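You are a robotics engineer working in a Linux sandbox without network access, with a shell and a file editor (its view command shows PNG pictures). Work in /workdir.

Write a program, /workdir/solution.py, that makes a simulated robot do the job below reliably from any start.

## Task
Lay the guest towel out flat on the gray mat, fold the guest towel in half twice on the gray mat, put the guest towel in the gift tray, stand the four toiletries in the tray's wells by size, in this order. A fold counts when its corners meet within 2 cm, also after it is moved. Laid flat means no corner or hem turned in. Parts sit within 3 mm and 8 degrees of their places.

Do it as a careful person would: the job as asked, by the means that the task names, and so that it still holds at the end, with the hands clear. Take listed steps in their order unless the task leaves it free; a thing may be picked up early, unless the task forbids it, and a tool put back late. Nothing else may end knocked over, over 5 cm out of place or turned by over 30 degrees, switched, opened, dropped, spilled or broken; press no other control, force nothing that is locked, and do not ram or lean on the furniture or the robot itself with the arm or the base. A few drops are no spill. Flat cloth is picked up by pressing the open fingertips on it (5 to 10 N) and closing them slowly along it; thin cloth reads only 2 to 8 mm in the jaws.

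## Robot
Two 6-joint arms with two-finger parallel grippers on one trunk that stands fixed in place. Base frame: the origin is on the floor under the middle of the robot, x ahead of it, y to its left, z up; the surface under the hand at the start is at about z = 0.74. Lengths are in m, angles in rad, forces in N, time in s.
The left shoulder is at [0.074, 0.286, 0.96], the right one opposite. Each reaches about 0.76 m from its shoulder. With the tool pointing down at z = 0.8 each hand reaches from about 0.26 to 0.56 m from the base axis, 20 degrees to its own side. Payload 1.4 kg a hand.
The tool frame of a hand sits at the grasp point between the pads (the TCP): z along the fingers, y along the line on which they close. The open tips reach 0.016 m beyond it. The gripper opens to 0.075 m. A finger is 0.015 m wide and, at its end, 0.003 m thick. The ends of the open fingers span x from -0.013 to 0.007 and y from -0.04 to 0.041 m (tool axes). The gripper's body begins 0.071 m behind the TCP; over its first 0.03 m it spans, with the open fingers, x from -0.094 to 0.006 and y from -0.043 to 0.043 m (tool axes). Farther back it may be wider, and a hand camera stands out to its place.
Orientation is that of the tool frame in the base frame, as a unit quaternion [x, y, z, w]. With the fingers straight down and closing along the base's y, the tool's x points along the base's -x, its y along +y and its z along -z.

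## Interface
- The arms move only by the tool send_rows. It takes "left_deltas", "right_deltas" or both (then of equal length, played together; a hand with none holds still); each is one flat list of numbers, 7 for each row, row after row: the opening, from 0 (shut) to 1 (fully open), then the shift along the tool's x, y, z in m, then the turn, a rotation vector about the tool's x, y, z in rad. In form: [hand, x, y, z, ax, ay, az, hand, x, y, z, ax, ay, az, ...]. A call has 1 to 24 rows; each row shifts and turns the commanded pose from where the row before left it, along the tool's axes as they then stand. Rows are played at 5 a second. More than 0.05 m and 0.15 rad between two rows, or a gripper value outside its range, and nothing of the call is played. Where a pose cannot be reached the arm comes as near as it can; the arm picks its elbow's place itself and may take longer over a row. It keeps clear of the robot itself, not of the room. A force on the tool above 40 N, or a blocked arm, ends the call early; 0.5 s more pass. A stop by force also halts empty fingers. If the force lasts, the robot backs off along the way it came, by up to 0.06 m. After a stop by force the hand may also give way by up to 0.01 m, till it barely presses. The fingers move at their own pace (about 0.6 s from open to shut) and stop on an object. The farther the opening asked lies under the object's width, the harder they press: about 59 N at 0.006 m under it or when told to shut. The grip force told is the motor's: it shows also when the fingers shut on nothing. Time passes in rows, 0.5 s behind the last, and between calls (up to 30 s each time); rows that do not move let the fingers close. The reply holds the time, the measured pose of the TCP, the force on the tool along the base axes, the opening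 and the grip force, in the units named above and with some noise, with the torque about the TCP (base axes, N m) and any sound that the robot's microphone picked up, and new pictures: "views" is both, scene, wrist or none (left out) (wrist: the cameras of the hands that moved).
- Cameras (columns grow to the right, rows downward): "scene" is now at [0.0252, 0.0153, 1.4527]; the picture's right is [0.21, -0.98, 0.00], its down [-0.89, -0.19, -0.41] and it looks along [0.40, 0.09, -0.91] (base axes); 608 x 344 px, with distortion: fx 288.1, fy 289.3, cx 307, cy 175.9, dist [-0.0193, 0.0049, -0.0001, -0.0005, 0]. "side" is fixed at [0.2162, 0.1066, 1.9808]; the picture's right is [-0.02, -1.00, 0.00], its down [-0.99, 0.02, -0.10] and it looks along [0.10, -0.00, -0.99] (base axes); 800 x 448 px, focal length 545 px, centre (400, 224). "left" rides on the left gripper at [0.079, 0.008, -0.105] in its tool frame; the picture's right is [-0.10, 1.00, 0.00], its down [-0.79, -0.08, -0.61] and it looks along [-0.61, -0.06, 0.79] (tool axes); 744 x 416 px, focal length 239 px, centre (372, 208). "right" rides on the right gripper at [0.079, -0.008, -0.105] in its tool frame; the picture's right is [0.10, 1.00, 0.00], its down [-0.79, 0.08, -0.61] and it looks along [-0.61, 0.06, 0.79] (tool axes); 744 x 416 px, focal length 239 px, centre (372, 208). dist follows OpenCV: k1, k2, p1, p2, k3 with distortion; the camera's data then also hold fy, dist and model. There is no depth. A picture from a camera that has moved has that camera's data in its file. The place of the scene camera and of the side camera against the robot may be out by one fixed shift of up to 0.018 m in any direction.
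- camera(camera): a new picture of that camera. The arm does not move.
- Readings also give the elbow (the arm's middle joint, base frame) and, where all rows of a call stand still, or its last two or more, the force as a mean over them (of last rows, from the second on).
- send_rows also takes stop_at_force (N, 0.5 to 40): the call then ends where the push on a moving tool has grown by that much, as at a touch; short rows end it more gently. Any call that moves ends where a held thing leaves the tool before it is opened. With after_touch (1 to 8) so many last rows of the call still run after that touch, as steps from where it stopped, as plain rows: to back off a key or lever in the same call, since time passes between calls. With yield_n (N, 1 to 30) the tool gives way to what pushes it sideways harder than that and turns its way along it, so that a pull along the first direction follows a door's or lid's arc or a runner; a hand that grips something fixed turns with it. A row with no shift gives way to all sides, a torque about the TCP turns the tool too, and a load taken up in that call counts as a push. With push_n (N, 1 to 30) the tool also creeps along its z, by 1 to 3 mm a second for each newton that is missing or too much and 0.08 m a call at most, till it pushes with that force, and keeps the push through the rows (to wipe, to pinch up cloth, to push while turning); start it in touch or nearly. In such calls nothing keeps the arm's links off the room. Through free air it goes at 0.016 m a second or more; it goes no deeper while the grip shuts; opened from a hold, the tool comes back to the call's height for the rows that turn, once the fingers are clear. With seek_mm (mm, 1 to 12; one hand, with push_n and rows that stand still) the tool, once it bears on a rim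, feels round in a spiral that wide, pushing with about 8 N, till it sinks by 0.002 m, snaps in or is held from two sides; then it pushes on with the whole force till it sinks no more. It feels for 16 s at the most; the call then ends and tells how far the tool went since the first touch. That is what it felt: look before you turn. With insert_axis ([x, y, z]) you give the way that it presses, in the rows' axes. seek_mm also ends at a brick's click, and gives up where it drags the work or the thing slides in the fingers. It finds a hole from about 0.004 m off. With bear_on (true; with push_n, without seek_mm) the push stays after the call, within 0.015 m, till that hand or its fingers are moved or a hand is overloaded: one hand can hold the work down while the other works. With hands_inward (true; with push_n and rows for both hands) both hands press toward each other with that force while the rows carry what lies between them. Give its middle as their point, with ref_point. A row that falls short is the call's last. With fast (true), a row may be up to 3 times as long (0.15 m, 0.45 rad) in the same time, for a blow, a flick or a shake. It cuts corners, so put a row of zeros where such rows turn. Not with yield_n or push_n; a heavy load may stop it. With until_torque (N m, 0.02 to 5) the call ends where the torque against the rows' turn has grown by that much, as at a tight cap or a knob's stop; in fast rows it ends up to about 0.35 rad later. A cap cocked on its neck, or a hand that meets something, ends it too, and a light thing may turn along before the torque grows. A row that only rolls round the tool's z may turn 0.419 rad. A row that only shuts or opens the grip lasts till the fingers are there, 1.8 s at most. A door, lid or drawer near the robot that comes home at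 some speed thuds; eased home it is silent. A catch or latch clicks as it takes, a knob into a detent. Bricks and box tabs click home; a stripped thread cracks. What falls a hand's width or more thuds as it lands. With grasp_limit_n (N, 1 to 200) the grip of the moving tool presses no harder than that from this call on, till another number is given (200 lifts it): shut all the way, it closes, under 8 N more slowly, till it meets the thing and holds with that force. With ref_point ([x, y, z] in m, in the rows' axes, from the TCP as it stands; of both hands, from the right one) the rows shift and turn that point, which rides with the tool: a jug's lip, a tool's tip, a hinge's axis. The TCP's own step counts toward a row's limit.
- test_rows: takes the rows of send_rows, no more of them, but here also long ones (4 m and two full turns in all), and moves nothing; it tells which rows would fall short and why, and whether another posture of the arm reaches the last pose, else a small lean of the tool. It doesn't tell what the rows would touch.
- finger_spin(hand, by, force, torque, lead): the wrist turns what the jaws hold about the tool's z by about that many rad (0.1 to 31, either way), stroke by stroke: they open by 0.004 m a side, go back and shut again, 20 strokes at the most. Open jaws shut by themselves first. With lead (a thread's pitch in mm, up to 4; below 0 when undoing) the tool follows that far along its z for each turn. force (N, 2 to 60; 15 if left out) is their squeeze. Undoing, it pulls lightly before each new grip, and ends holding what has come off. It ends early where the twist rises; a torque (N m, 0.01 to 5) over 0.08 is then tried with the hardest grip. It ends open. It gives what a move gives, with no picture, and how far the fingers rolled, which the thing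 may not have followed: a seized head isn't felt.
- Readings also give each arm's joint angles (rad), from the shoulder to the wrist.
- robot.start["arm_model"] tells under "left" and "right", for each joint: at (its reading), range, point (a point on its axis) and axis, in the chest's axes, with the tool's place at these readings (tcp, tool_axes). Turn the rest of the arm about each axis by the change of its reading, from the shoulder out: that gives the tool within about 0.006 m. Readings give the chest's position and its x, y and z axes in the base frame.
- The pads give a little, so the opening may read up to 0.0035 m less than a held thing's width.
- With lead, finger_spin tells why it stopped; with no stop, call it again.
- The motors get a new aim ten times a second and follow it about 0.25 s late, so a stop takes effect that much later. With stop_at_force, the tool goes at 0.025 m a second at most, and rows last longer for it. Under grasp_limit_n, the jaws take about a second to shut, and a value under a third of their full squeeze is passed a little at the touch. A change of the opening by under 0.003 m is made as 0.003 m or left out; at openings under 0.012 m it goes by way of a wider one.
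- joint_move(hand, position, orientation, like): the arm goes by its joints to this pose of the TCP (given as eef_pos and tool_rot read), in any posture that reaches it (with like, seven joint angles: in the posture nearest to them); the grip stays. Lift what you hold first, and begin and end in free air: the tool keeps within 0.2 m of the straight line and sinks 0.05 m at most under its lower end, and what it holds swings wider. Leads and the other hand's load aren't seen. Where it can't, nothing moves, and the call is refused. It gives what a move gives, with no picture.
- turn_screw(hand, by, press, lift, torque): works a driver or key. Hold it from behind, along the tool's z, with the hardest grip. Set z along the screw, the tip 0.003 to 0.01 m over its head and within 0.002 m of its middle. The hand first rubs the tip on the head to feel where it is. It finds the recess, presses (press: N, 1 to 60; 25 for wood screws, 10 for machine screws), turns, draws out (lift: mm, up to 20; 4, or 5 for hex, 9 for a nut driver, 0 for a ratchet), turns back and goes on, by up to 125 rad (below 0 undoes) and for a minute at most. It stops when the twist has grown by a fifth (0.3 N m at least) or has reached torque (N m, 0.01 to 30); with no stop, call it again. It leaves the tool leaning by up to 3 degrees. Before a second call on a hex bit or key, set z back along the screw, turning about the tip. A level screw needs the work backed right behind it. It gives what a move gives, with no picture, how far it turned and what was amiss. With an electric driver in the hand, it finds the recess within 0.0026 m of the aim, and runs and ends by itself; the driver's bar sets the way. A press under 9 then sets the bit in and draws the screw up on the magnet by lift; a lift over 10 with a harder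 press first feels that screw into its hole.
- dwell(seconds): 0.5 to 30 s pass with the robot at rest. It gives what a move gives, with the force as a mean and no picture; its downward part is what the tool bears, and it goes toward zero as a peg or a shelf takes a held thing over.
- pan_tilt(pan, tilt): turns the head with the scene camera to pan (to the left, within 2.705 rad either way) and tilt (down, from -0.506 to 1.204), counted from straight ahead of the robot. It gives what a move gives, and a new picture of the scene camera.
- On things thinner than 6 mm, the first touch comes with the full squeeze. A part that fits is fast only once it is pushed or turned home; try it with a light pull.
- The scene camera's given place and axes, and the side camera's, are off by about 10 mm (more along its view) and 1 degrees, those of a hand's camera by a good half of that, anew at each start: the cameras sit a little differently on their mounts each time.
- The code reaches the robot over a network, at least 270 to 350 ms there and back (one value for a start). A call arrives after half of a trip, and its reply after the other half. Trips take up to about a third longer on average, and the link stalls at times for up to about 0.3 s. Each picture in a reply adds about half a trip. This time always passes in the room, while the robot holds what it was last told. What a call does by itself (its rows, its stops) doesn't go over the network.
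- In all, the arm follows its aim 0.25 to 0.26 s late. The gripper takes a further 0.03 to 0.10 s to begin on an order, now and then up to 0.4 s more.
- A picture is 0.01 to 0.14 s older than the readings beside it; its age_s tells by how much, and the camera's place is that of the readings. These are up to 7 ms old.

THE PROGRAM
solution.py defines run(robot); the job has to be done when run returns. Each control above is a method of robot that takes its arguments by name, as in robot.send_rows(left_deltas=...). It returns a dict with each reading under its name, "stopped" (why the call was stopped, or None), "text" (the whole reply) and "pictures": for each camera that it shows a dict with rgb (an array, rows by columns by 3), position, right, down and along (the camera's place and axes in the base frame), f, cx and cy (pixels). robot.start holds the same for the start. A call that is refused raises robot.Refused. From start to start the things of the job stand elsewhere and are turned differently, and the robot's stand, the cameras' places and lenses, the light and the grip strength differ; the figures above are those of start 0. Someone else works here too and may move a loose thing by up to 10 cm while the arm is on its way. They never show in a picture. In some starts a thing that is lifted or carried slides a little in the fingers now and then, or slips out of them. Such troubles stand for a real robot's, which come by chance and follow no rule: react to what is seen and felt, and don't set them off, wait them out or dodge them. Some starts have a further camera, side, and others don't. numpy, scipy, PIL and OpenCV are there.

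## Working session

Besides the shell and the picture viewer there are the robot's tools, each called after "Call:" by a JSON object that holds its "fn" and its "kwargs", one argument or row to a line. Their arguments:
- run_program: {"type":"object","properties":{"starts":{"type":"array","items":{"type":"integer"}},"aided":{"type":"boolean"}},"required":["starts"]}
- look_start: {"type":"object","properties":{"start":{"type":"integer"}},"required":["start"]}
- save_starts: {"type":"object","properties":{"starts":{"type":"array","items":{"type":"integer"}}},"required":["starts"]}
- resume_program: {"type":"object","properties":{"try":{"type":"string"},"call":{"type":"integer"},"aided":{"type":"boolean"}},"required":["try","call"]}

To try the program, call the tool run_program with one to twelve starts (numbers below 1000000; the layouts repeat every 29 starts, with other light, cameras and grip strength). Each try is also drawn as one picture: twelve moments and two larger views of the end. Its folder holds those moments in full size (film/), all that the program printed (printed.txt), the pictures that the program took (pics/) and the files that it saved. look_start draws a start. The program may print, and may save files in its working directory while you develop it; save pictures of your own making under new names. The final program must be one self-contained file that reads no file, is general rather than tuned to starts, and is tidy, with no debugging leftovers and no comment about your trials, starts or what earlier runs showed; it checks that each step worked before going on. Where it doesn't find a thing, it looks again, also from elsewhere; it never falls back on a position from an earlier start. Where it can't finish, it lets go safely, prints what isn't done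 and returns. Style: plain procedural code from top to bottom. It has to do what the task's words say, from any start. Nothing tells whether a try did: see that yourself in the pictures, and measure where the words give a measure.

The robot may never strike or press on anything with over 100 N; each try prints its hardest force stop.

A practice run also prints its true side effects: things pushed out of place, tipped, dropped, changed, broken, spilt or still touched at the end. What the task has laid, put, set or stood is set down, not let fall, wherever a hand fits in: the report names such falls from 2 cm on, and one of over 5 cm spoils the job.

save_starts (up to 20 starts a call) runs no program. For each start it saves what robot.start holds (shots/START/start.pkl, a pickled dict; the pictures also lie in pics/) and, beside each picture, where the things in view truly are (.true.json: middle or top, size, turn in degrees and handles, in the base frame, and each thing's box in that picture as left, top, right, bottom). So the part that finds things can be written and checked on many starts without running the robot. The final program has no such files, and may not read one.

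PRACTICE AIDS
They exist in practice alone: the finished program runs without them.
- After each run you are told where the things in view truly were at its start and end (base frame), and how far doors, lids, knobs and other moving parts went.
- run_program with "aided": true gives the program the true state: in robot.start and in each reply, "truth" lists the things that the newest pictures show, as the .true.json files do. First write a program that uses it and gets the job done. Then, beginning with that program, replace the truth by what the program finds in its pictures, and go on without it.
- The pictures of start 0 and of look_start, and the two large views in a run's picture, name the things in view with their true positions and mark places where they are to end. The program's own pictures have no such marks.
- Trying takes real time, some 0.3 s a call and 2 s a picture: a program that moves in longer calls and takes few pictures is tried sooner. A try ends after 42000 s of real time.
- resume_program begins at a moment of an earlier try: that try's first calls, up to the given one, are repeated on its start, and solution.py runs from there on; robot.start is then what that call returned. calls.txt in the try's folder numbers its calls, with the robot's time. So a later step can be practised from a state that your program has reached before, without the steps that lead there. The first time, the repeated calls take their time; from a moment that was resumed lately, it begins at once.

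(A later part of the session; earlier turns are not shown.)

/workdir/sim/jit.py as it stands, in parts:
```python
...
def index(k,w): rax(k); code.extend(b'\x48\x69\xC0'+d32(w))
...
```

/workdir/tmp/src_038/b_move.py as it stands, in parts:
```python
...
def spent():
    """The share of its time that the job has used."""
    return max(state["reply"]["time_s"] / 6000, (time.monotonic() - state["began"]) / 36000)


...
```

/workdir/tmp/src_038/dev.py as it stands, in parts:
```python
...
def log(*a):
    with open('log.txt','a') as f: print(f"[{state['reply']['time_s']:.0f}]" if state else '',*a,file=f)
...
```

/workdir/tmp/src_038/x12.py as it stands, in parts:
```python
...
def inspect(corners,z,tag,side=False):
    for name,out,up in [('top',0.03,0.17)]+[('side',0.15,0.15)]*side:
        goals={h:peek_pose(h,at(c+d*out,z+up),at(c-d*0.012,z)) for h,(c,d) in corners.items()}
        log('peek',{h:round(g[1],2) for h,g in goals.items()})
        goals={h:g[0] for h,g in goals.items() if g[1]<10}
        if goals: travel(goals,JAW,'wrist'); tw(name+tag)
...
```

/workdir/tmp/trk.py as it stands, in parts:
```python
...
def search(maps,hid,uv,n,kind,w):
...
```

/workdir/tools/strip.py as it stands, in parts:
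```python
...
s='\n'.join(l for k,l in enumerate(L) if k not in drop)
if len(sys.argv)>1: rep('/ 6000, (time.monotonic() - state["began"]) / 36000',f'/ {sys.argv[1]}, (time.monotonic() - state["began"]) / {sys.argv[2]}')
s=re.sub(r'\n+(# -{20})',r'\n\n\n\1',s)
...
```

```bash
cd /workdir && sed -i 's#/ 6000, (time#/ 7000, (time#' src/b_move.py && sed -i "s#'/ 6000, (time#'/ 7000, (time#" tools/strip.py && python tools/strip.py && python tools/undef.py; grep -nE '\blog\(|\btw\(|DEV_|dev_|truth' solution.py; cat tools/fake.py | head -60; cp -r src tmp/src_055; cp solution.py tmp/sol_055.py
```

```text
2669 lines; longest 161
undefined {'trouble'} unused set()
377:    level = np.log(cv2.GaussianBlur(view["rgb"].astype(np.float32), (0, 0), 0.7) + 6)
# offline smoke test: flat-shaded pictures, perfect arms, towel follows a script
import sys,pickle,numpy as np,os,json,importlib.util,cv2,copy,time
sys.path.insert(0,'/workdir/tools')
import viz
from scipy.spatial.transform import Rotation as Rot
class Fake:
    class Refused(Exception): pass
    def __init__(s,n,mod):
        s.start=pickle.load(open(f'/workdir/shots/{n%29}/start.pkl','rb')); s.m=mod; s.T=viz.truth(n)
        s.start['truth']=list(s.T.values()); s.r=dict(s.start); s.k=0; s.mount={}; s.releases=0; s.held=False; s.shut=False
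        for h in('left','right'):
            p,R=s.pose(s.start,h); q=s.start['pictures'][h]; s.mount[h]=R.T@(np.array(q['position'])-p),R.T@np.column_stack([q['right'],q['down'],q['along']])
        s.head=dict(s.start['pictures']['scene']); s.mat=np.array(s.T['gray mat_top']['top'][:2])
    def pose(s,r,h): return np.array(r[h+'_eef_pos']),Rot.from_quat(r[h+'_tool_rot']).as_matrix()
    def latch(s):
        e=s.m.state.get('expect'); g=s.m.ground; cur=getattr(s,'pk',None)
        if e is not None and (getattr(s,'rel',4)!=s.releases or g(e[:2])==s.m.MAT_TOP and (cur is None or g(cur[:2])==s.m.MAT_TOP)): s.pk=e; s.rel=s.releases
        return getattr(s,'pk',None)
    def towel(s):
        k=s.releases-1; m=s.m; f=lambda P:m.from_frame(np.array(P),m.state['place'])
        if k<0:
            e=pickle.load(open('/workdir/tmp/rims.pkl','rb'))[0]; o=s.mat-[0.371,0.19]; return e[4][:,:2]+o,e[2][::3]+o
        if k==0: P=f([[0.06,0.15],[0.06,-0.18],[0.3,-0.06],[0.31,0.15]]); return P[[3,0,1,2]],P
        if k==1 and s.held and s.r['left_eef_pos'][2]>0.79 and s.r['right_eef_pos'][2]>0.79 and s.r['left_grip_width']<0.01 and s.r['right_grip_width']<0.01: P=f([[0.02,0.188],[0.02,-0.188],[0.155,-0.188],[0.155,0.188]])
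        elif k==1: P=f([[0,0.188],[0,-0.188],[0.258,-0.188],[0.258,0.188]])
        elif k==2: P=f([[0.025,0.188],[0.025,-0.188],[0.15,-0.188],[0.15,0.188]])
        elif s.latch() is not None: P=m.from_frame(np.array([[.098,.068],[-.098,.068],[-.098,-.068],[.098,-.068]]),s.latch())
        else: P=f((np.array([[0.025,0.188],[0.025,0.005],[0.155,0.005],[0.155,0.188]])-[0,0.0])*[1,-1])[::-1]
        return P,P
    def render(s,name,r):
        q=dict(s.head if name=='scene' else s.start['pictures'][name])
        if name!='scene':
            p,R=s.pose(r,name); cp,cR=s.mount[name]; A=R@cR; q.update(position=p+R@cp,right=A[:,0],down=A[:,1],along=A[:,2])
        q={k:(np.array(v) if isinstance(v,list) else v) for k,v in q.items()}
        if q.get('dist') is None: q.pop('dist',None)
        im=np.zeros_like(q['rgb']); im[:]=(200,155,105)
        def poly(P,col):
            P=np.concatenate([np.linspace(a,b,20) for a,b in zip(P,np.roll(P,-1,0))]); uv=viz.proj(q,P)-0.5; uv=np.clip(uv[np.isfinite(uv).all(1)],-9000,9000)
            if len(uv)>2: cv2.fillPoly(im,[np.round(uv*16).astype(np.int32)],col,cv2.LINE_AA,4)
        poly(viz.rect(s.mat,[0.4,0.9],0,0.7413)[::30],(150,150,150))
        b=s.T['black prep board']; poly(viz.rect(b['centre'],b['size'],b['yaw'],0.75)[::30],(70,70,72))
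        b=s.T['gift tray']; poly(viz.rect(b['centre'],b['size'],b['yaw'],0.774)[::30],(105,80,70))
        P=s.towel()[1]; poly(np.c_[P,np.full(len(P),0.745 if s.releases<4 else s.m.ground(P.mean(0))+0.015)],(160,135,200))
        if name!='scene':
            for side in(1,-1):
                uv=viz.proj(q,p+s.m.finger_points(r[name+'_grip_width']+0.002,side)@R.T)-0.5; cv2.fillConvexPoly(im,cv2.convexHull(np.round(uv).astype(np.int32)),(35,35,35))
        q['rgb']=im; return q
    def done(s,r,cams):
        r['pictures']={c:s.render(c,r) for c in cams}; t=copy.deepcopy(s.start['truth'])
        for x in t:
            if x['name']=='guest towel': x['own_corners']=np.c_[s.towel()[0],np.full(4,0.743)].tolist(); x['lies_open']=1.0 if s.releases==2 else 0.4
        r['truth']=t; s.r=r; return r
    def pan_tilt(s,pan,tilt):
        a=np.array([np.cos(pan)*np.cos(tilt),np.sin(pan)*np.cos(tilt),-np.sin(tilt)]); r=np.array([np.sin(pan),-np.cos(pan),0])
        s.head.update(along=a,right=r,down=np.cross(a,r)); return s.done(dict(s.r),['scene'])
    def camera(s,camera): return s.done(dict(s.r),[camera])
    def send_rows(s,**k):
        r=dict(s.r); lim=3 if k.get('fast') else 1; s.k+=1; hs=[h for h in('left','right') if h+'_deltas' in k]; r['stopped']=None; r['text']=''
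        for h in hs:
            p,R=s.pose(r,h)
```

```bash
cd /workdir && python - <<'E'
# run the stripped build's toiletry planning on a saved start with a stub mover, to catch slips in the edited lines
import importlib.util,pickle,numpy as np
sp=importlib.util.spec_from_file_location('s','solution.py'); m=importlib.util.module_from_spec(sp); sp.loader.exec_module(m)
import inspect; print(inspect.getsource(m.approach)); print(inspect.getsource(m.check_in_tray)); print(inspect.getsource(m.put_in_tray))
E
sed -n 1,14p solution.py
```

```text
def approach(name):
    """Bring an open hand over a toiletry by sight; returns the hand, where it is to go and the pose for the grasp, or None."""
    plan = None
    for _ in range(6):
        before, height = state["things"][name], 0.022 if plan else 0.05
        hand, lean, goal = plan = plan or plan_move(name)
        tip, R = grasp_pose(name, *before, best_spin(hand, name, *before, lean, 0.018)[0], lean)
        park([other for other in HANDS if other != hand])
        over = tip + UP * (TOILETRIES[name][5] + height)
        if not travel({hand: (over, grip_angles(R))}, JAW, "wrist") or not close_look(hand, name):
            return None
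        foot, axes = state["things"][name]
        moved = length(foot - before[0]) + 0.03 * length(axes[:, 2] - before[1][:, 2])
        if moved > 0.03 or best_spin(hand, name, foot, axes, lean, 0.018)[1] > 10:
            plan = None
        elif height < 0.03 and moved < 0.014 and length(fingertip(hand) - over) < 0.028:
            return hand, goal, tip_step(*grasp_pose(name, foot, axes, heading(-(axes.T @ R)[:, 0]), lean))[:2]
    return None

def check_in_tray():
    """See whether the towel lies within the tray's compartment with its corners together; if they aren't, take it out again."""
    for pushed in (False, True):
        rim, pose, half, regular = folded_outline(PACKET_HALF, state["open"], 0.016)
        if not regular or ground(pose[:2]) < FLOOR:
            return "anyhow"
        local = in_frame(rim, state["tray"]) - COMPARTMENT
        low, high = np.percentile(local, [2, 98], axis=0)
        out = np.maximum(high, -low) > COMPARTMENT_HALF + 0.004
        if pushed or not out.any():
            break
        slide(pose[:2], from_frame(-out.astype(float) * (low + high) / 2, state["tray"]) - state["tray"][:2])
        note_step(JOSTLING)
    if state["whole"] and area(rim) > 3.57 * half.prod() and corners_meet(pose, half, 0.0):
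        return "done"
    if spent() > 0.75:
        return "uneven"
    goals = [packet_home() + change for change in ([0, 0, 0], [0.04, 0, -np.pi / 2], [0.04, -0.06, -np.pi / 2])]
    goals = [goal for goal in goals if room_around(goal[:2]) > 0.11] or goals[:1]
    cost, hand, grip, end = plan_carry(pose, half, landings(half, goals, MAT_TOP))
    state["corners"] = from_frame(half, end["pose"])
    state["whole"] = False
    if cost < 16 and not take({hand: grip}, rim, 10):
        return "in the tray"
    return "askew" if cost < 16 and carry_packet(hand, grip, end) else "anyhow"

def put_in_tray():
    """Carry the folded towel into the tray; where it lies awkwardly for that, it is first pushed and turned on the mat."""
    take_stock(set())
    for pushed in (False, True):
        rim, pose, half, regular = folded_outline(PACKET_HALF, state["open"], 0.016)
        if not regular:
            return "anyhow"
        options = landings(half, tray_poses(half), FLOOR)
        cost, hand, grip, end = plan_carry(pose, half, options)
        goal, better = (pose, cost) if pushed or cost < options[0][0] + 0.8 else handy_pose(pose, half, options)
        if better > cost - 0.4:
            break
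        push_packet(pose, goal)
    if cost > 16 or not take({hand: grip}, rim, 10):
        note_step(JOSTLING)
        return "folded"
    note_step(CARRYING)
    return "in the tray" if carry_packet(hand, grip, end) else "anyhow"

import re
import time

import numpy as np
import cv2
from scipy import ndimage
from scipy.spatial import cKDTree
from scipy.spatial.transform import Rotation

HANDS = ("left", "right")
SIDE = {"left": 1.0, "right": -1.0}
UP = np.array([0.0, 0.0, 1.0])
JAW = 0.075
TIP = 0.016
```

```bash
cd /workdir && python - <<'E'
import re,glob,numpy as np
D=[]
for f in glob.glob('runs/03[3-8]_start*/log.txt'):
    L=open(f).read().split('\n')
    for i,l in enumerate(L):
        if '] gripped' in l:
            j=max(k for k in range(i) if '] close ' in L[k])
            pos=lambda s:np.array(eval(re.search(r' [lr] (\[.*?\])',s)[1]))
            a=pos([x for x in L[j-4:j] if x.startswith('  #')][-1]); g=pos([x for x in L[j:i] if x.startswith('  #')][-1])
            d=a-g; D.append([np.hypot(*d[:2]),d[2],'pot tube vial balm'.split().index(L[j].split()[2])])
D=np.array(D); D[:,1]-=np.array([.022,.028,.04,.03])[D[:,2].astype(int)]+.012
print(len(D),np.percentile(D[:,0],[50,90,99,100]).round(3),np.percentile(D[:,1],[0,1,10,50,90,100]).round(3),np.sort(np.hypot(D[:,0],D[:,1]))[-6:].round(3))
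E
```

```text
49 [0.004 0.007 0.013 0.015] [-0.034 -0.023 -0.006 -0.002  0.002  0.004] [0.01  0.01  0.011 0.012 0.016 0.034]
```

Call:
{"fn": "run_program", "kwargs": {
  "starts": [10144,10156,10168,10180,10192,10204,10216,10228,10240,10252,10264,10276]
}}

```text
start 10144: the program ran to its end; ended at 785 s after 302 calls; force stops 0; side effects: none; picture: runs/055_start10144/film.png
truly, at the start (base frame, m): guest towel middle [0.393, 0.432, 0.761], its own corners [[0.353, 0.538, 0.743], [0.325, 0.381, 0.743], [0.294, 0.329, 0.743], [0.407, 0.526, 0.787]], 31% lying open; gray mat top [0.371, 0.24, 0.74], turned -90.0 degrees; gift tray top [0.401, -0.024, 0.755], turned -90.0 degrees; gift tray middle [0.401, -0.06, 0.762], turned -90.0 degrees; hand cream pot middle [0.233, -0.042, 0.774], turned -90.0 degrees; rose oil vial middle [0.233, -0.168, 0.785], turned -90.0 degrees; bath salts tube middle [0.233, 0.038, 0.779], turned -90.0 degrees; balm stick middle [0.247, -0.125, 0.783], turned -118.0 degrees; black prep board middle [0.361, -0.06, 0.745], turned -90.0 degrees
truly, at the end (base frame, m): guest towel middle [0.406, -0.024, 0.77], its own corners [[0.315, -0.07, 0.776], [0.311, -0.073, 0.766], [0.312, -0.069, 0.76], [0.324, -0.082, 0.758]], 27% lying open; gray mat top [0.371, 0.24, 0.74], turned -90.0 degrees; gift tray top [0.401, -0.024, 0.755], turned -90.0 degrees; gift tray middle [0.401, -0.06, 0.762], turned -90.0 degrees; hand cream pot middle [0.482, -0.146, 0.779], turned 139.0 degrees; rose oil vial middle [0.422, -0.147, 0.79], turned -136.0 degrees; bath salts tube middle [0.362, -0.146, 0.784], turned -119.0 degrees; balm stick middle [0.309, -0.147, 0.788], turned -147.0 degrees
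At 158 s the towel is: halved
At 180 s the towel is: askew
At 501 s the towel is: halved
At 566 s the towel is: folded
At 573 s the towel is: ready
At 618 s the towel is: in the tray
At 626 s the towel is: done
Done.

start 10156: the program ran to its end; ended at 999 s after 388 calls; force stops 0; side effects: none; picture: runs/055_start10156/film.png
truly, at the start (base frame, m): guest towel middle [0.493, 0.432, 0.761], its own corners [[0.453, 0.538, 0.743], [0.425, 0.382, 0.743], [0.394, 0.329, 0.743], [0.507, 0.526, 0.787]], 31% lying open; gray mat top [0.471, 0.24, 0.74], turned -90.0 degrees; gift tray top [0.501, -0.024, 0.755], turned -90.0 degrees; gift tray middle [0.501, -0.06, 0.762], turned -90.0 degrees; hand cream pot middle [0.333, -0.042, 0.774], turned -90.0 degrees; rose oil vial middle [0.327, -0.19, 0.785], turned 85.0 degrees; bath salts tube middle [0.333, 0.038, 0.779], turned -90.0 degrees; balm stick middle [0.333, -0.11, 0.783], turned -90.0 degrees; black prep board middle [0.461, -0.06, 0.745], turned -90.0 degrees
truly, at the end (base frame, m): guest towel middle [0.516, -0.019, 0.77], its own corners [[0.43, -0.05, 0.758], [0.422, -0.071, 0.758], [0.42, -0.077, 0.762], [0.425, -0.076, 0.771]], 26% lying open; gray mat top [0.471, 0.24, 0.74], turned -90.0 degrees; gift tray top [0.501, -0.024, 0.755], turned -90.0 degrees; gift tray middle [0.501, -0.06, 0.762], turned -90.0 degrees; hand cream pot middle [0.584, -0.146, 0.779], turned -130.0 degrees; rose oil vial middle [0.521, -0.145, 0.79], turned 101.0 degrees; bath salts tube middle [0.462, -0.146, 0.784], turned -120.0 degrees; balm stick middle [0.409, -0.146, 0.788], turned -105.0 degrees
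At 207 s the towel is: halved
At 233 s the towel is: askew
At 683 s the towel is: halved
At 746 s the towel is: folded
At 754 s the towel is: ready
At 799 s the towel is: in the tray
At 808 s the towel is: done
Done.

start 10168: the program ran to its end; ended at 589 s after 217 calls; force stops 0; side effects: none; picture: runs/055_start10168/film.png
truly, at the start (base frame, m): guest towel middle [0.493, 0.432, 0.761], its own corners [[0.453, 0.538, 0.743], [0.425, 0.381, 0.743], [0.394, 0.329, 0.743], [0.507, 0.526, 0.787]], 31% lying open; gray mat top [0.471, 0.24, 0.74], turned -90.0 degrees; gift tray top [0.541, 0.047, 0.755], turned -173.0 degrees; gift tray middle [0.506, 0.043, 0.762], turned -173.0 degrees; hand cream pot middle [0.324, -0.04, 0.774], turned -90.0 degrees; rose oil vial middle [0.324, -0.166, 0.785], turned -90.0 degrees; bath salts tube middle [0.324, 0.04, 0.779], turned -90.0 degrees; balm stick middle [0.324, -0.108, 0.783], turned -90.0 degrees; black prep board middle [0.452, -0.057, 0.745], turned -90.0 degrees
truly, at the end (base frame, m): guest towel middle [0.544, 0.036, 0.772], its own corners [[0.472, 0.113, 0.776], [0.475, 0.117, 0.766], [0.487, 0.12, 0.763], [0.487, 0.114, 0.758]], 25% lying open; gray mat top [0.471, 0.24, 0.74], turned -90.0 degrees; gift tray top [0.542, 0.047, 0.755], turned -173.0 degrees; gift tray middle [0.506, 0.043, 0.762], turned -173.0 degrees; hand cream pot middle [0.43, -0.048, 0.779], turned -105.0 degrees; rose oil vial middle [0.422, 0.012, 0.79], turned -74.0 degrees; bath salts tube middle [0.415, 0.071, 0.784], turned -76.0 degrees; balm stick middle [0.409, 0.125, 0.788], turned 27.0 degrees
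At 219 s the towel is: halved
At 285 s the towel is: folded
At 292 s the towel is: ready
At 354 s the towel is: in the tray
At 362 s the towel is: done
Done.

start 10180: the program ran to its end; ended at 1015 s after 387 calls; force stops 1, the hardest at 42 N; side effects: none; picture: runs/055_start10180/film.png
truly, at the start (base frame, m): guest towel middle [0.393, 0.382, 0.761], its own corners [[0.353, 0.488, 0.743], [0.325, 0.331, 0.743], [0.294, 0.279, 0.743], [0.407, 0.476, 0.787]], 31% lying open; gray mat top [0.371, 0.19, 0.74], turned -90.0 degrees; gift tray top [0.401, 0.048, 0.755], turned -90.0 degrees; gift tray middle [0.401, 0.012, 0.762], turned -90.0 degrees; hand cream pot middle [0.331, -0.257, 0.771], turned 178.0 degrees; rose oil vial middle [0.25, -0.209, 0.785], turned -108.0 degrees; bath salts tube middle [0.233, -0.012, 0.779], turned -90.0 degrees; balm stick middle [0.233, -0.16, 0.783], turned -90.0 degrees; black prep board middle [0.361, -0.11, 0.745], turned -90.0 degrees
truly, at the end (base frame, m): guest towel middle [0.409, 0.045, 0.769], its own corners [[0.318, -0.013, 0.764], [0.321, -0.011, 0.758], [0.326, -0.01, 0.78], [0.322, -0.014, 0.773]], 26% lying open; gray mat top [0.371, 0.19, 0.74], turned -90.0 degrees; gift tray top [0.402, 0.049, 0.755], turned -90.0 degrees; gift tray middle [0.402, 0.013, 0.762], turned -90.0 degrees; hand cream pot middle [0.485, -0.073, 0.779], turned -33.0 degrees; rose oil vial middle [0.422, -0.074, 0.79], turned -152.0 degrees; bath salts tube middle [0.364, -0.074, 0.784], turned -120.0 degrees; balm stick middle [0.31, -0.073, 0.788], turned -120.0 degrees; black prep board middle [0.361, -0.109, 0.745], turned -90.0 degrees
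At 228 s the towel is: halved
At 290 s the towel is: folded
At 297 s the towel is: ready
At 340 s the towel is: in the tray
At 389 s the towel is: askew
At 648 s the towel is: halved
At 709 s the towel is: folded
At 716 s the towel is: ready
At 754 s the towel is: in the tray
At 762 s the towel is: done
Done.

start 10192: the program ran to its end; ended at 558 s after 211 calls; force stops 0; side effects: none; picture: runs/055_start10192/film.png
truly, at the start (base frame, m): guest towel middle [0.393, 0.432, 0.761], its own corners [[0.353, 0.538, 0.743], [0.325, 0.381, 0.743], [0.294, 0.329, 0.743], [0.407, 0.526, 0.787]], 31% lying open; gray mat top [0.371, 0.24, 0.74], turned -90.0 degrees; gift tray top [0.401, -0.024, 0.755], turned -90.0 degrees; gift tray middle [0.401, -0.06, 0.762], turned -90.0 degrees; hand cream pot middle [0.233, -0.042, 0.774], turned -90.0 degrees; rose oil vial middle [0.241, -0.23, 0.754], turned -1.0 degrees; bath salts tube middle [0.233, 0.038, 0.779], turned -90.0 degrees; balm stick middle [0.243, -0.102, 0.783], turned 125.0 degrees; black prep board middle [0.361, -0.06, 0.745], turned -90.0 degrees
truly, at the end (base frame, m): guest towel middle [0.415, -0.026, 0.769], its own corners [[0.32, -0.063, 0.776], [0.317, -0.059, 0.77], [0.317, -0.072, 0.762], [0.314, -0.066, 0.758]], 26% lying open; gray mat top [0.371, 0.24, 0.74], turned -90.0 degrees; gift tray top [0.401, -0.024, 0.755], turned -90.0 degrees; gift tray middle [0.401, -0.06, 0.762], turned -90.0 degrees; hand cream pot middle [0.483, -0.146, 0.779], turned 136.0 degrees; rose oil vial middle [0.42, -0.146, 0.79], turned -172.0 degrees; bath salts tube middle [0.363, -0.147, 0.784], turned -119.0 degrees; balm stick middle [0.31, -0.146, 0.788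], turned 95.0 degrees
At 207 s the towel is: halved
At 269 s the towel is: folded
At 276 s the towel is: ready
At 318 s the towel is: in the tray
At 341 s the towel is: done
Done.

start 10204: the program ran to its end; ended at 647 s after 226 calls; force stops 0; side effects: none; picture: runs/055_start10204/film.png
truly, at the start (base frame, m): guest towel middle [0.393, 0.432, 0.761], its own corners [[0.353, 0.538, 0.743], [0.325, 0.381, 0.743], [0.294, 0.329, 0.743], [0.407, 0.526, 0.787]], 31% lying open; gray mat top [0.371, 0.24, 0.74], turned -90.0 degrees; gift tray top [0.487, 0.047, 0.755], turned -155.0 degrees; gift tray middle [0.454, 0.032, 0.762], turned -155.0 degrees; hand cream pot middle [0.233, -0.042, 0.774], turned -90.0 degrees; rose oil vial middle [0.335, -0.23, 0.755], turned 2.0 degrees; bath salts tube middle [0.233, 0.038, 0.779], turned -90.0 degrees; balm stick middle [0.289, -0.234, 0.751], turned -1.0 degrees; black prep board middle [0.361, -0.06, 0.745], turned -90.0 degrees
truly, at the end (base frame, m): guest towel middle [0.488, 0.047, 0.769], its own corners [[0.393, 0.099, 0.773], [0.4, 0.107, 0.764], [0.399, 0.103, 0.759], [0.4, 0.091, 0.758]], 27% lying open; gray mat top [0.371, 0.24, 0.74], turned -90.0 degrees; gift tray top [0.487, 0.047, 0.755], turned -155.0 degrees; gift tray middle [0.454, 0.032, 0.762], turned -155.0 degrees; hand cream pot middle [0.41, -0.079, 0.779], turned -92.0 degrees; rose oil vial middle [0.385, -0.023, 0.79], turned 69.0 degrees; bath salts tube middle [0.36, 0.032, 0.784], turned -79.0 degrees; balm stick middle [0.338, 0.08, 0.788], turned 170.0 degrees
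At 213 s the towel is: halved
At 277 s the towel is: folded
At 284 s the towel is: ready
At 333 s the towel is: in the tray
At 341 s the towel is: done
Done.

start 10216: the program ran to its end; ended at 798 s after 314 calls; force stops 0; side effects: none; picture: runs/055_start10216/film.png
truly, at the start (base frame, m): guest towel middle [0.393, 0.482, 0.761], its own corners [[0.353, 0.588, 0.743], [0.325, 0.432, 0.743], [0.294, 0.379, 0.743], [0.407, 0.576, 0.787]], 31% lying open; gray mat top [0.371, 0.29, 0.74], turned -90.0 degrees; gift tray top [0.401, 0.026, 0.755], turned -90.0 degrees; gift tray middle [0.401, -0.01, 0.762], turned -90.0 degrees; hand cream pot middle [0.233, 0.008, 0.774], turned -90.0 degrees; rose oil vial middle [0.233, -0.118, 0.785], turned -90.0 degrees; bath salts tube middle [0.233, 0.088, 0.779], turned -90.0 degrees; balm stick middle [0.233, -0.06, 0.783], turned -90.0 degrees; black prep board middle [0.361, -0.01, 0.745], turned -90.0 degrees
truly, at the end (base frame, m): guest towel middle [0.407, 0.029, 0.769], its own corners [[0.316, -0.028, 0.758], [0.319, -0.032, 0.767], [0.315, -0.023, 0.77], [0.32, -0.024, 0.78]], 26% lying open; gray mat top [0.371, 0.29, 0.74], turned -90.0 degrees; gift tray top [0.401, 0.026, 0.755], turned -90.0 degrees; gift tray middle [0.401, -0.01, 0.762], turned -90.0 degrees; hand cream pot middle [0.484, -0.096, 0.779], turned -164.0 degrees; rose oil vial middle [0.422, -0.095, 0.79], turned -135.0 degrees; bath salts tube middle [0.362, -0.096, 0.784], turned -120.0 degrees; balm stick middle [0.31, -0.096, 0.788], turned -134.0 degrees
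At 198 s the towel is: halved
At 224 s the towel is: askew
At 519 s the towel is: halved
At 581 s the towel is: folded
At 588 s the towel is: ready
At 632 s the towel is: in the tray
At 641 s the towel is: done
Done.

start 10228: the program ran to its end; ended at 1033 s after 381 calls; force stops 0; side effects: none; picture: runs/055_start10228/film.png
truly, at the start (base frame, m): guest towel middle [0.493, 0.432, 0.761], its own corners [[0.453, 0.538, 0.743], [0.425, 0.381, 0.743], [0.394, 0.329, 0.743], [0.507, 0.526, 0.787]], 31% lying open; gray mat top [0.471, 0.24, 0.74], turned -90.0 degrees; gift tray top [0.501, -0.024, 0.755], turned -90.0 degrees; gift tray middle [0.501, -0.06, 0.762], turned -90.0 degrees; hand cream pot middle [0.333, -0.042, 0.774], turned -90.0 degrees; rose oil vial middle [0.332, -0.244, 0.754], turned -1.0 degrees; bath salts tube middle [0.333, 0.038, 0.779], turned -90.0 degrees; balm stick middle [0.333, -0.11, 0.783], turned -90.0 degrees; black prep board middle [0.461, -0.06, 0.745], turned -90.0 degrees
truly, at the end (base frame, m): guest towel middle [0.518, -0.026, 0.771], its own corners [[0.424, -0.072, 0.758], [0.423, -0.075, 0.763], [0.42, -0.072, 0.77], [0.427, -0.078, 0.779]], 25% lying open; gray mat top [0.471, 0.24, 0.74], turned -90.0 degrees; gift tray top [0.501, -0.024, 0.755], turned -90.0 degrees; gift tray middle [0.501, -0.06, 0.762], turned -90.0 degrees; hand cream pot middle [0.584, -0.146, 0.779], turned -135.0 degrees; rose oil vial middle [0.521, -0.147, 0.79], turned 85.0 degrees; bath salts tube middle [0.464, -0.145, 0.784], turned -120.0 degrees; balm stick middle [0.409, -0.147, 0.788], turned -105.0 degrees
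At 207 s the towel is: halved
At 271 s the towel is: folded
At 279 s the towel is: askew
At 677 s the towel is: halved
At 744 s the towel is: folded
At 751 s the towel is: ready
At 796 s the towel is: in the tray
At 806 s the towel is: done
Done.

start 10240: the program ran to its end; ended at 2081 s after 773 calls; force stops 0; side effects: none; picture: runs/055_start10240/film.png
truly, at the start (base frame, m): guest towel middle [0.443, 0.432, 0.761], its own corners [[0.403, 0.538, 0.743], [0.375, 0.382, 0.743], [0.344, 0.329, 0.743], [0.457, 0.526, 0.787]], 31% lying open; gray mat top [0.421, 0.24, 0.74], turned -90.0 degrees; gift tray top [0.452, -0.006, 0.755], turned -87.0 degrees; gift tray middle [0.454, -0.042, 0.762], turned -87.0 degrees; hand cream pot middle [0.285, -0.033, 0.774], turned -87.0 degrees; rose oil vial middle [0.292, -0.159, 0.785], turned -87.0 degrees; bath salts tube middle [0.281, 0.047, 0.779], turned -87.0 degrees; balm stick middle [0.298, -0.115, 0.783], turned 85.0 degrees; black prep board middle [0.414, -0.044, 0.745], turned -87.0 degrees
truly, at the end (base frame, m): guest towel middle [0.457, -0.007, 0.771], its own corners [[0.378, -0.077, 0.777], [0.371, -0.07, 0.768], [0.367, -0.064, 0.763], [0.369, -0.064, 0.758]], 25% lying open; gray mat top [0.421, 0.24, 0.74], turned -90.0 degrees; gift tray top [0.453, -0.006, 0.755], turned -87.0 degrees; gift tray middle [0.455, -0.042, 0.762], turned -87.0 degrees; hand cream pot middle [0.542, -0.124, 0.779], turned -152.0 degrees; rose oil vial middle [0.265, 0.139, 0.775], turned -107.0 degrees; bath salts tube middle [0.421, -0.131, 0.784], turned -117.0 degrees; balm stick middle [0.368, -0.133, 0.788], turned 71.0 degrees
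At 209 s the towel is: halved
At 232 s the towel is: askew
At 581 s the towel is: halved
At 634 s the towel is: folded
At 642 s the towel is: askew
At 1124 s the towel is: halved
At 1188 s the towel is: folded
At 1195 s the towel is: ready
At 1240 s the towel is: in the tray
At 1248 s the towel is: done
Not done: the vial isn't in its well

start 10252: the program ran to its end; ended at 3472 s after 1321 calls; force stops 1, the hardest at 40 N; side effects: none; picture: runs/055_start10252/film.png
truly, at the start (base frame, m): guest towel middle [0.493, 0.532, 0.761], its own corners [[0.453, 0.638, 0.743], [0.425, 0.482, 0.743], [0.394, 0.429, 0.743], [0.507, 0.626, 0.787]], 31% lying open; gray mat top [0.471, 0.34, 0.74], turned -90.0 degrees; gift tray top [0.501, 0.076, 0.755], turned -90.0 degrees; gift tray middle [0.501, 0.04, 0.762], turned -90.0 degrees; hand cream pot middle [0.333, 0.058, 0.774], turned -90.0 degrees; rose oil vial middle [0.333, -0.068, 0.785], turned -90.0 degrees; bath salts tube middle [0.333, 0.138, 0.779], turned -90.0 degrees; balm stick middle [0.335, -0.02, 0.783], turned 11.0 degrees; black prep board middle [0.461, 0.04, 0.745], turned -90.0 degrees
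truly, at the end (base frame, m): guest towel middle [0.511, 0.073, 0.771], its own corners [[0.419, 0.027, 0.758], [0.417, 0.027, 0.764], [0.416, 0.032, 0.77], [0.418, 0.025, 0.777]], 25% lying open; gray mat top [0.471, 0.34, 0.74], turned -90.0 degrees; gift tray top [0.502, 0.076, 0.755], turned -90.0 degrees; gift tray middle [0.502, 0.04, 0.762], turned -90.0 degrees; hand cream pot middle [0.584, -0.047, 0.779], turned -119.0 degrees; rose oil vial middle [0.521, -0.046, 0.79], turned -103.0 degrees; bath salts tube middle [0.463, -0.046, 0.784], turned -119.0 degrees; balm stick middle [0.41, -0.046, 0.788], turned 42.0 degrees
At 292 s the towel is: halved
At 314 s the towel is: askew
At 900 s the towel is: halved
At 962 s the towel is: folded
At 970 s the towel is: ready
At 995 s the towel is: anyhow
At 1367 s the towel is: halved
At 1392 s the towel is: askew
At 2077 s the towel is: halved
At 2140 s the towel is: folded
At 2147 s the towel is: askew
At 2501 s the towel is: halved
At 2565 s the towel is: folded
At 2572 s the towel is: ready
At 2616 s the towel is: in the tray
At 2661 s the towel is: askew
At 3108 s the towel is: halved
At 3174 s the towel is: folded
At 3181 s the towel is: ready
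At 3227 s the towel is: in the tray
At 3235 s the towel is: done
Done.

start 10264: the program ran to its end; ended at 1447 s after 556 calls; force stops 1, the hardest at 47 N; side effects: none; picture: runs/055_start10264/film.png
truly, at the start (base frame, m): guest towel middle [0.443, 0.482, 0.761], its own corners [[0.403, 0.588, 0.743], [0.375, 0.431, 0.743], [0.344, 0.379, 0.743], [0.457, 0.576, 0.787]], 31% lying open; gray mat top [0.421, 0.29, 0.74], turned -90.0 degrees; gift tray top [0.451, 0.026, 0.755], turned -90.0 degrees; gift tray middle [0.451, -0.01, 0.762], turned -90.0 degrees; hand cream pot middle [0.283, 0.008, 0.774], turned -90.0 degrees; rose oil vial middle [0.283, -0.118, 0.785], turned -90.0 degrees; bath salts tube middle [0.283, 0.088, 0.779], turned -90.0 degrees; balm stick middle [0.299, -0.075, 0.783], turned -122.0 degrees; black prep board middle [0.411, -0.01, 0.745], turned -90.0 degrees
truly, at the end (base frame, m): guest towel middle [0.453, 0.027, 0.77], its own corners [[0.365, -0.033, 0.776], [0.366, -0.035, 0.77], [0.357, -0.02, 0.763], [0.365, -0.02, 0.758]], 26% lying open; gray mat top [0.421, 0.29, 0.74], turned -90.0 degrees; gift tray top [0.451, 0.026, 0.755], turned -90.0 degrees; gift tray middle [0.451, -0.01, 0.762], turned -90.0 degrees; hand cream pot middle [0.534, -0.095, 0.779], turned -119.0 degrees; rose oil vial middle [0.472, -0.095, 0.79], turned -104.0 degrees; bath salts tube middle [0.412, -0.096, 0.784], turned -120.0 degrees; balm stick middle [0.36, -0.095, 0.788], turned -152.0 degrees
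At 237 s the towel is: halved
At 299 s the towel is: folded
At 306 s the towel is: askew
At 797 s the towel is: halved
At 859 s the towel is: folded
At 866 s the towel is: askew
At 1172 s the towel is: halved
At 1233 s the towel is: folded
At 1240 s the towel is: ready
At 1284 s the towel is: in the tray
At 1292 s the towel is: done
Done.

start 10276: the program ran to its end; ended at 1146 s after 434 calls; force stops 0; side effects: none; picture: runs/055_start10276/film.png
truly, at the start (base frame, m): guest towel middle [0.393, 0.432, 0.761], its own corners [[0.353, 0.538, 0.743], [0.325, 0.381, 0.743], [0.294, 0.329, 0.743], [0.407, 0.526, 0.787]], 31% lying open; gray mat top [0.371, 0.24, 0.74], turned -90.0 degrees; gift tray top [0.505, 0.069, 0.755], turned 178.0 degrees; gift tray middle [0.469, 0.071, 0.762], turned 178.0 degrees; hand cream pot middle [0.255, 0.001, 0.774], turned -89.0 degrees; rose oil vial middle [0.258, -0.125, 0.785], turned -89.0 degrees; bath salts tube middle [0.358, -0.121, 0.779], turned 92.0 degrees; balm stick middle [0.284, 0.064, 0.783], turned 167.0 degrees; black prep board middle [0.383, -0.014, 0.745], turned -89.0 degrees
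truly, at the end (base frame, m): guest towel middle [0.504, 0.059, 0.773], its own corners [[0.46, 0.152, 0.778], [0.453, 0.153, 0.789], [0.46, 0.151, 0.763], [0.458, 0.153, 0.771]], 24% lying open; gray mat top [0.371, 0.24, 0.74], turned -90.0 degrees; gift tray top [0.505, 0.069, 0.755], turned 178.0 degrees; gift tray middle [0.469, 0.071, 0.762], turned 178.0 degrees; hand cream pot middle [0.379, -0.007, 0.779], turned -103.0 degrees; rose oil vial middle [0.383, 0.054, 0.79], turned -89.0 degrees; bath salts tube middle [0.384, 0.112, 0.784], turned 107.0 degrees; balm stick middle [0.388, 0.166, 0.788], turned -102.0 degrees
At 246 s the towel is: halved
At 310 s the towel is: folded
At 317 s the towel is: askew
At 828 s the towel is: halved
At 892 s the towel is: folded
At 899 s the towel is: ready
At 965 s the towel is: in the tray
At 972 s the towel is: done
Done.
```

```bash
cd /workdir && ls runs | tail -15 && cmp solution.py tmp/sol_055.py && echo same && wc -l solution.py && ls runs/055_start10240 && cat runs/055_start10240/printed.txt | tail -20
```

```text
052_start5006
053_start4940
054_start5006
055_start10144
055_start10156
055_start10168
055_start10180
055_start10192
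055_start10204
055_start10216
055_start10228
055_start10240
055_start10252
055_start10264
055_start10276
same
2668 solution.py
calls.txt
film
film.png
pics
printed.txt
solution.py
At 209 s the towel is: halved
At 232 s the towel is: askew
At 581 s the towel is: halved
At 634 s the towel is: folded
At 642 s the towel is: askew
At 1124 s the towel is: halved
At 1188 s the towel is: folded
At 1195 s the towel is: ready
At 1240 s the towel is: in the tray
At 1248 s the towel is: done
Not done: the vial isn't in its well
```

```bash
cd /workdir && cat tools/ends.py | head -80; ls tools tmp/*.py src
```

```text
import sys,re,numpy as np
sys.path.insert(0,'/workdir')
txt=sys.stdin.read()
for m in re.finditer(r'(\d+) (\[\[.*?\]\])',txt):
    c=np.array(eval(m[2])); print(m[1],'xy %.1f'%(100*np.linalg.norm(c[:,None,:2]-c[:,:2],axis=-1).max()),'3d %.1f'%(100*np.linalg.norm(c[:,None]-c,axis=-1).max()))
tmp/armfit.py
tmp/armfit2.py
tmp/c1.py
tmp/caltest.py
tmp/cam.py
tmp/carries.py
tmp/carrycost.py
tmp/chain.py
tmp/cm.py
tmp/cm2.py
tmp/col.py
tmp/cs.py
tmp/d1.py
tmp/d2.py
tmp/d3.py
tmp/e1.py
tmp/e2.py
tmp/e3.py
tmp/e34.py
tmp/e4.py
tmp/ed13.py
tmp/ed13b.py
tmp/ed31.py
tmp/ed31b.py
tmp/ed31c.py
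tmp/feas.py
tmp/fix1.py
tmp/fix2.py
tmp/fr.py
tmp/g1.py
tmp/g2.py
tmp/g3.py
tmp/geo.py
tmp/geo31.py
tmp/h_cloth_026.py
tmp/i_fold_026.py
tmp/intr.py
tmp/la.py
tmp/land.py
tmp/land2.py
tmp/lay.py
tmp/matsize.py
tmp/mc.py
tmp/mc2.py
tmp/old.py
tmp/oor.py
tmp/pairs.py
tmp/pairs2.py
tmp/pf.py
tmp/pf_mc.py
tmp/pk37.py
tmp/plate.py
tmp/pol.py
tmp/res.py
tmp/rims.py
tmp/rs.py
tmp/setq.py
tmp/sg.py
tmp/sol_037.py
tmp/sol_055.py
tmp/sol_x18.py
tmp/t1.py
tmp/t10.py
tmp/t11.py
tmp/t12.py
tmp/t13.py
tmp/t14.py
tmp/t15.py
tmp/t16.py
tmp/t17.py
tmp/t2.py
tmp/t20.py
tmp/t21.py
tmp/t22.py
tmp/t3.py
tmp/t4.py
tmp/t5.py
tmp/t6.py
tmp/t7.py
tmp/t8.py
tmp/t9.py
tmp/tilts.py
tmp/tips.py
tmp/traytest.py
tmp/trk.py
tmp/v1.py
tmp/v2.py
tmp/v3.py
tmp/vis.py
tmp/w1.py
tmp/w2.py

src:
a_base.py
b_move.py
c_see.py
d_survey.py
dev.py
e_tray.py
f_hand.py
g_towel.py
h_cloth.py
i_fold.py
i_meet.py
j_things.py
k_wells.py
l_main.py
old
x10.py
x11.py
x12.py
x13.py
x14.py
x15.py
x16.py
x17.py
x18.py
x19.py
x2.py
x20.py
x21.py
x22.py
x23.py
x3.py
x4.py
x5.py
x6.py
x7.py
x8.py
x9.py
xp.py

tools:
ac2.py
acts.py
all1.py
build.sh
c2.py
c4.py
cc.py
chain.py
cl.py
cr.py
cs.py
d4.py
deltas.py
dg.py
dg2.py
ends.py
env.py
ep.py
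ep2.py
ev.py
f1.py
f2.py
f2b.py
f2old.py
f3.py
fake.py
fake_resume.py
fl.py
geo.py
gr.py
hz.py
inc.py
injaw.py
kin.py
lay.py
lg.py
lib0.py
lk.py
looks.py
montage.py
obl.py
ops.py
ov.py
peeks.py
pf.py
pinches.py
pk.py
plan.py
pool.py
pr.py
pv.py
rd.py
rep.py
servo.py
steps.py
strip.py
sub.py
summ.py
tp.py
tp2.py
tp3.py
tr.py
undef.py
viz.py
wr.py
wt.py
```

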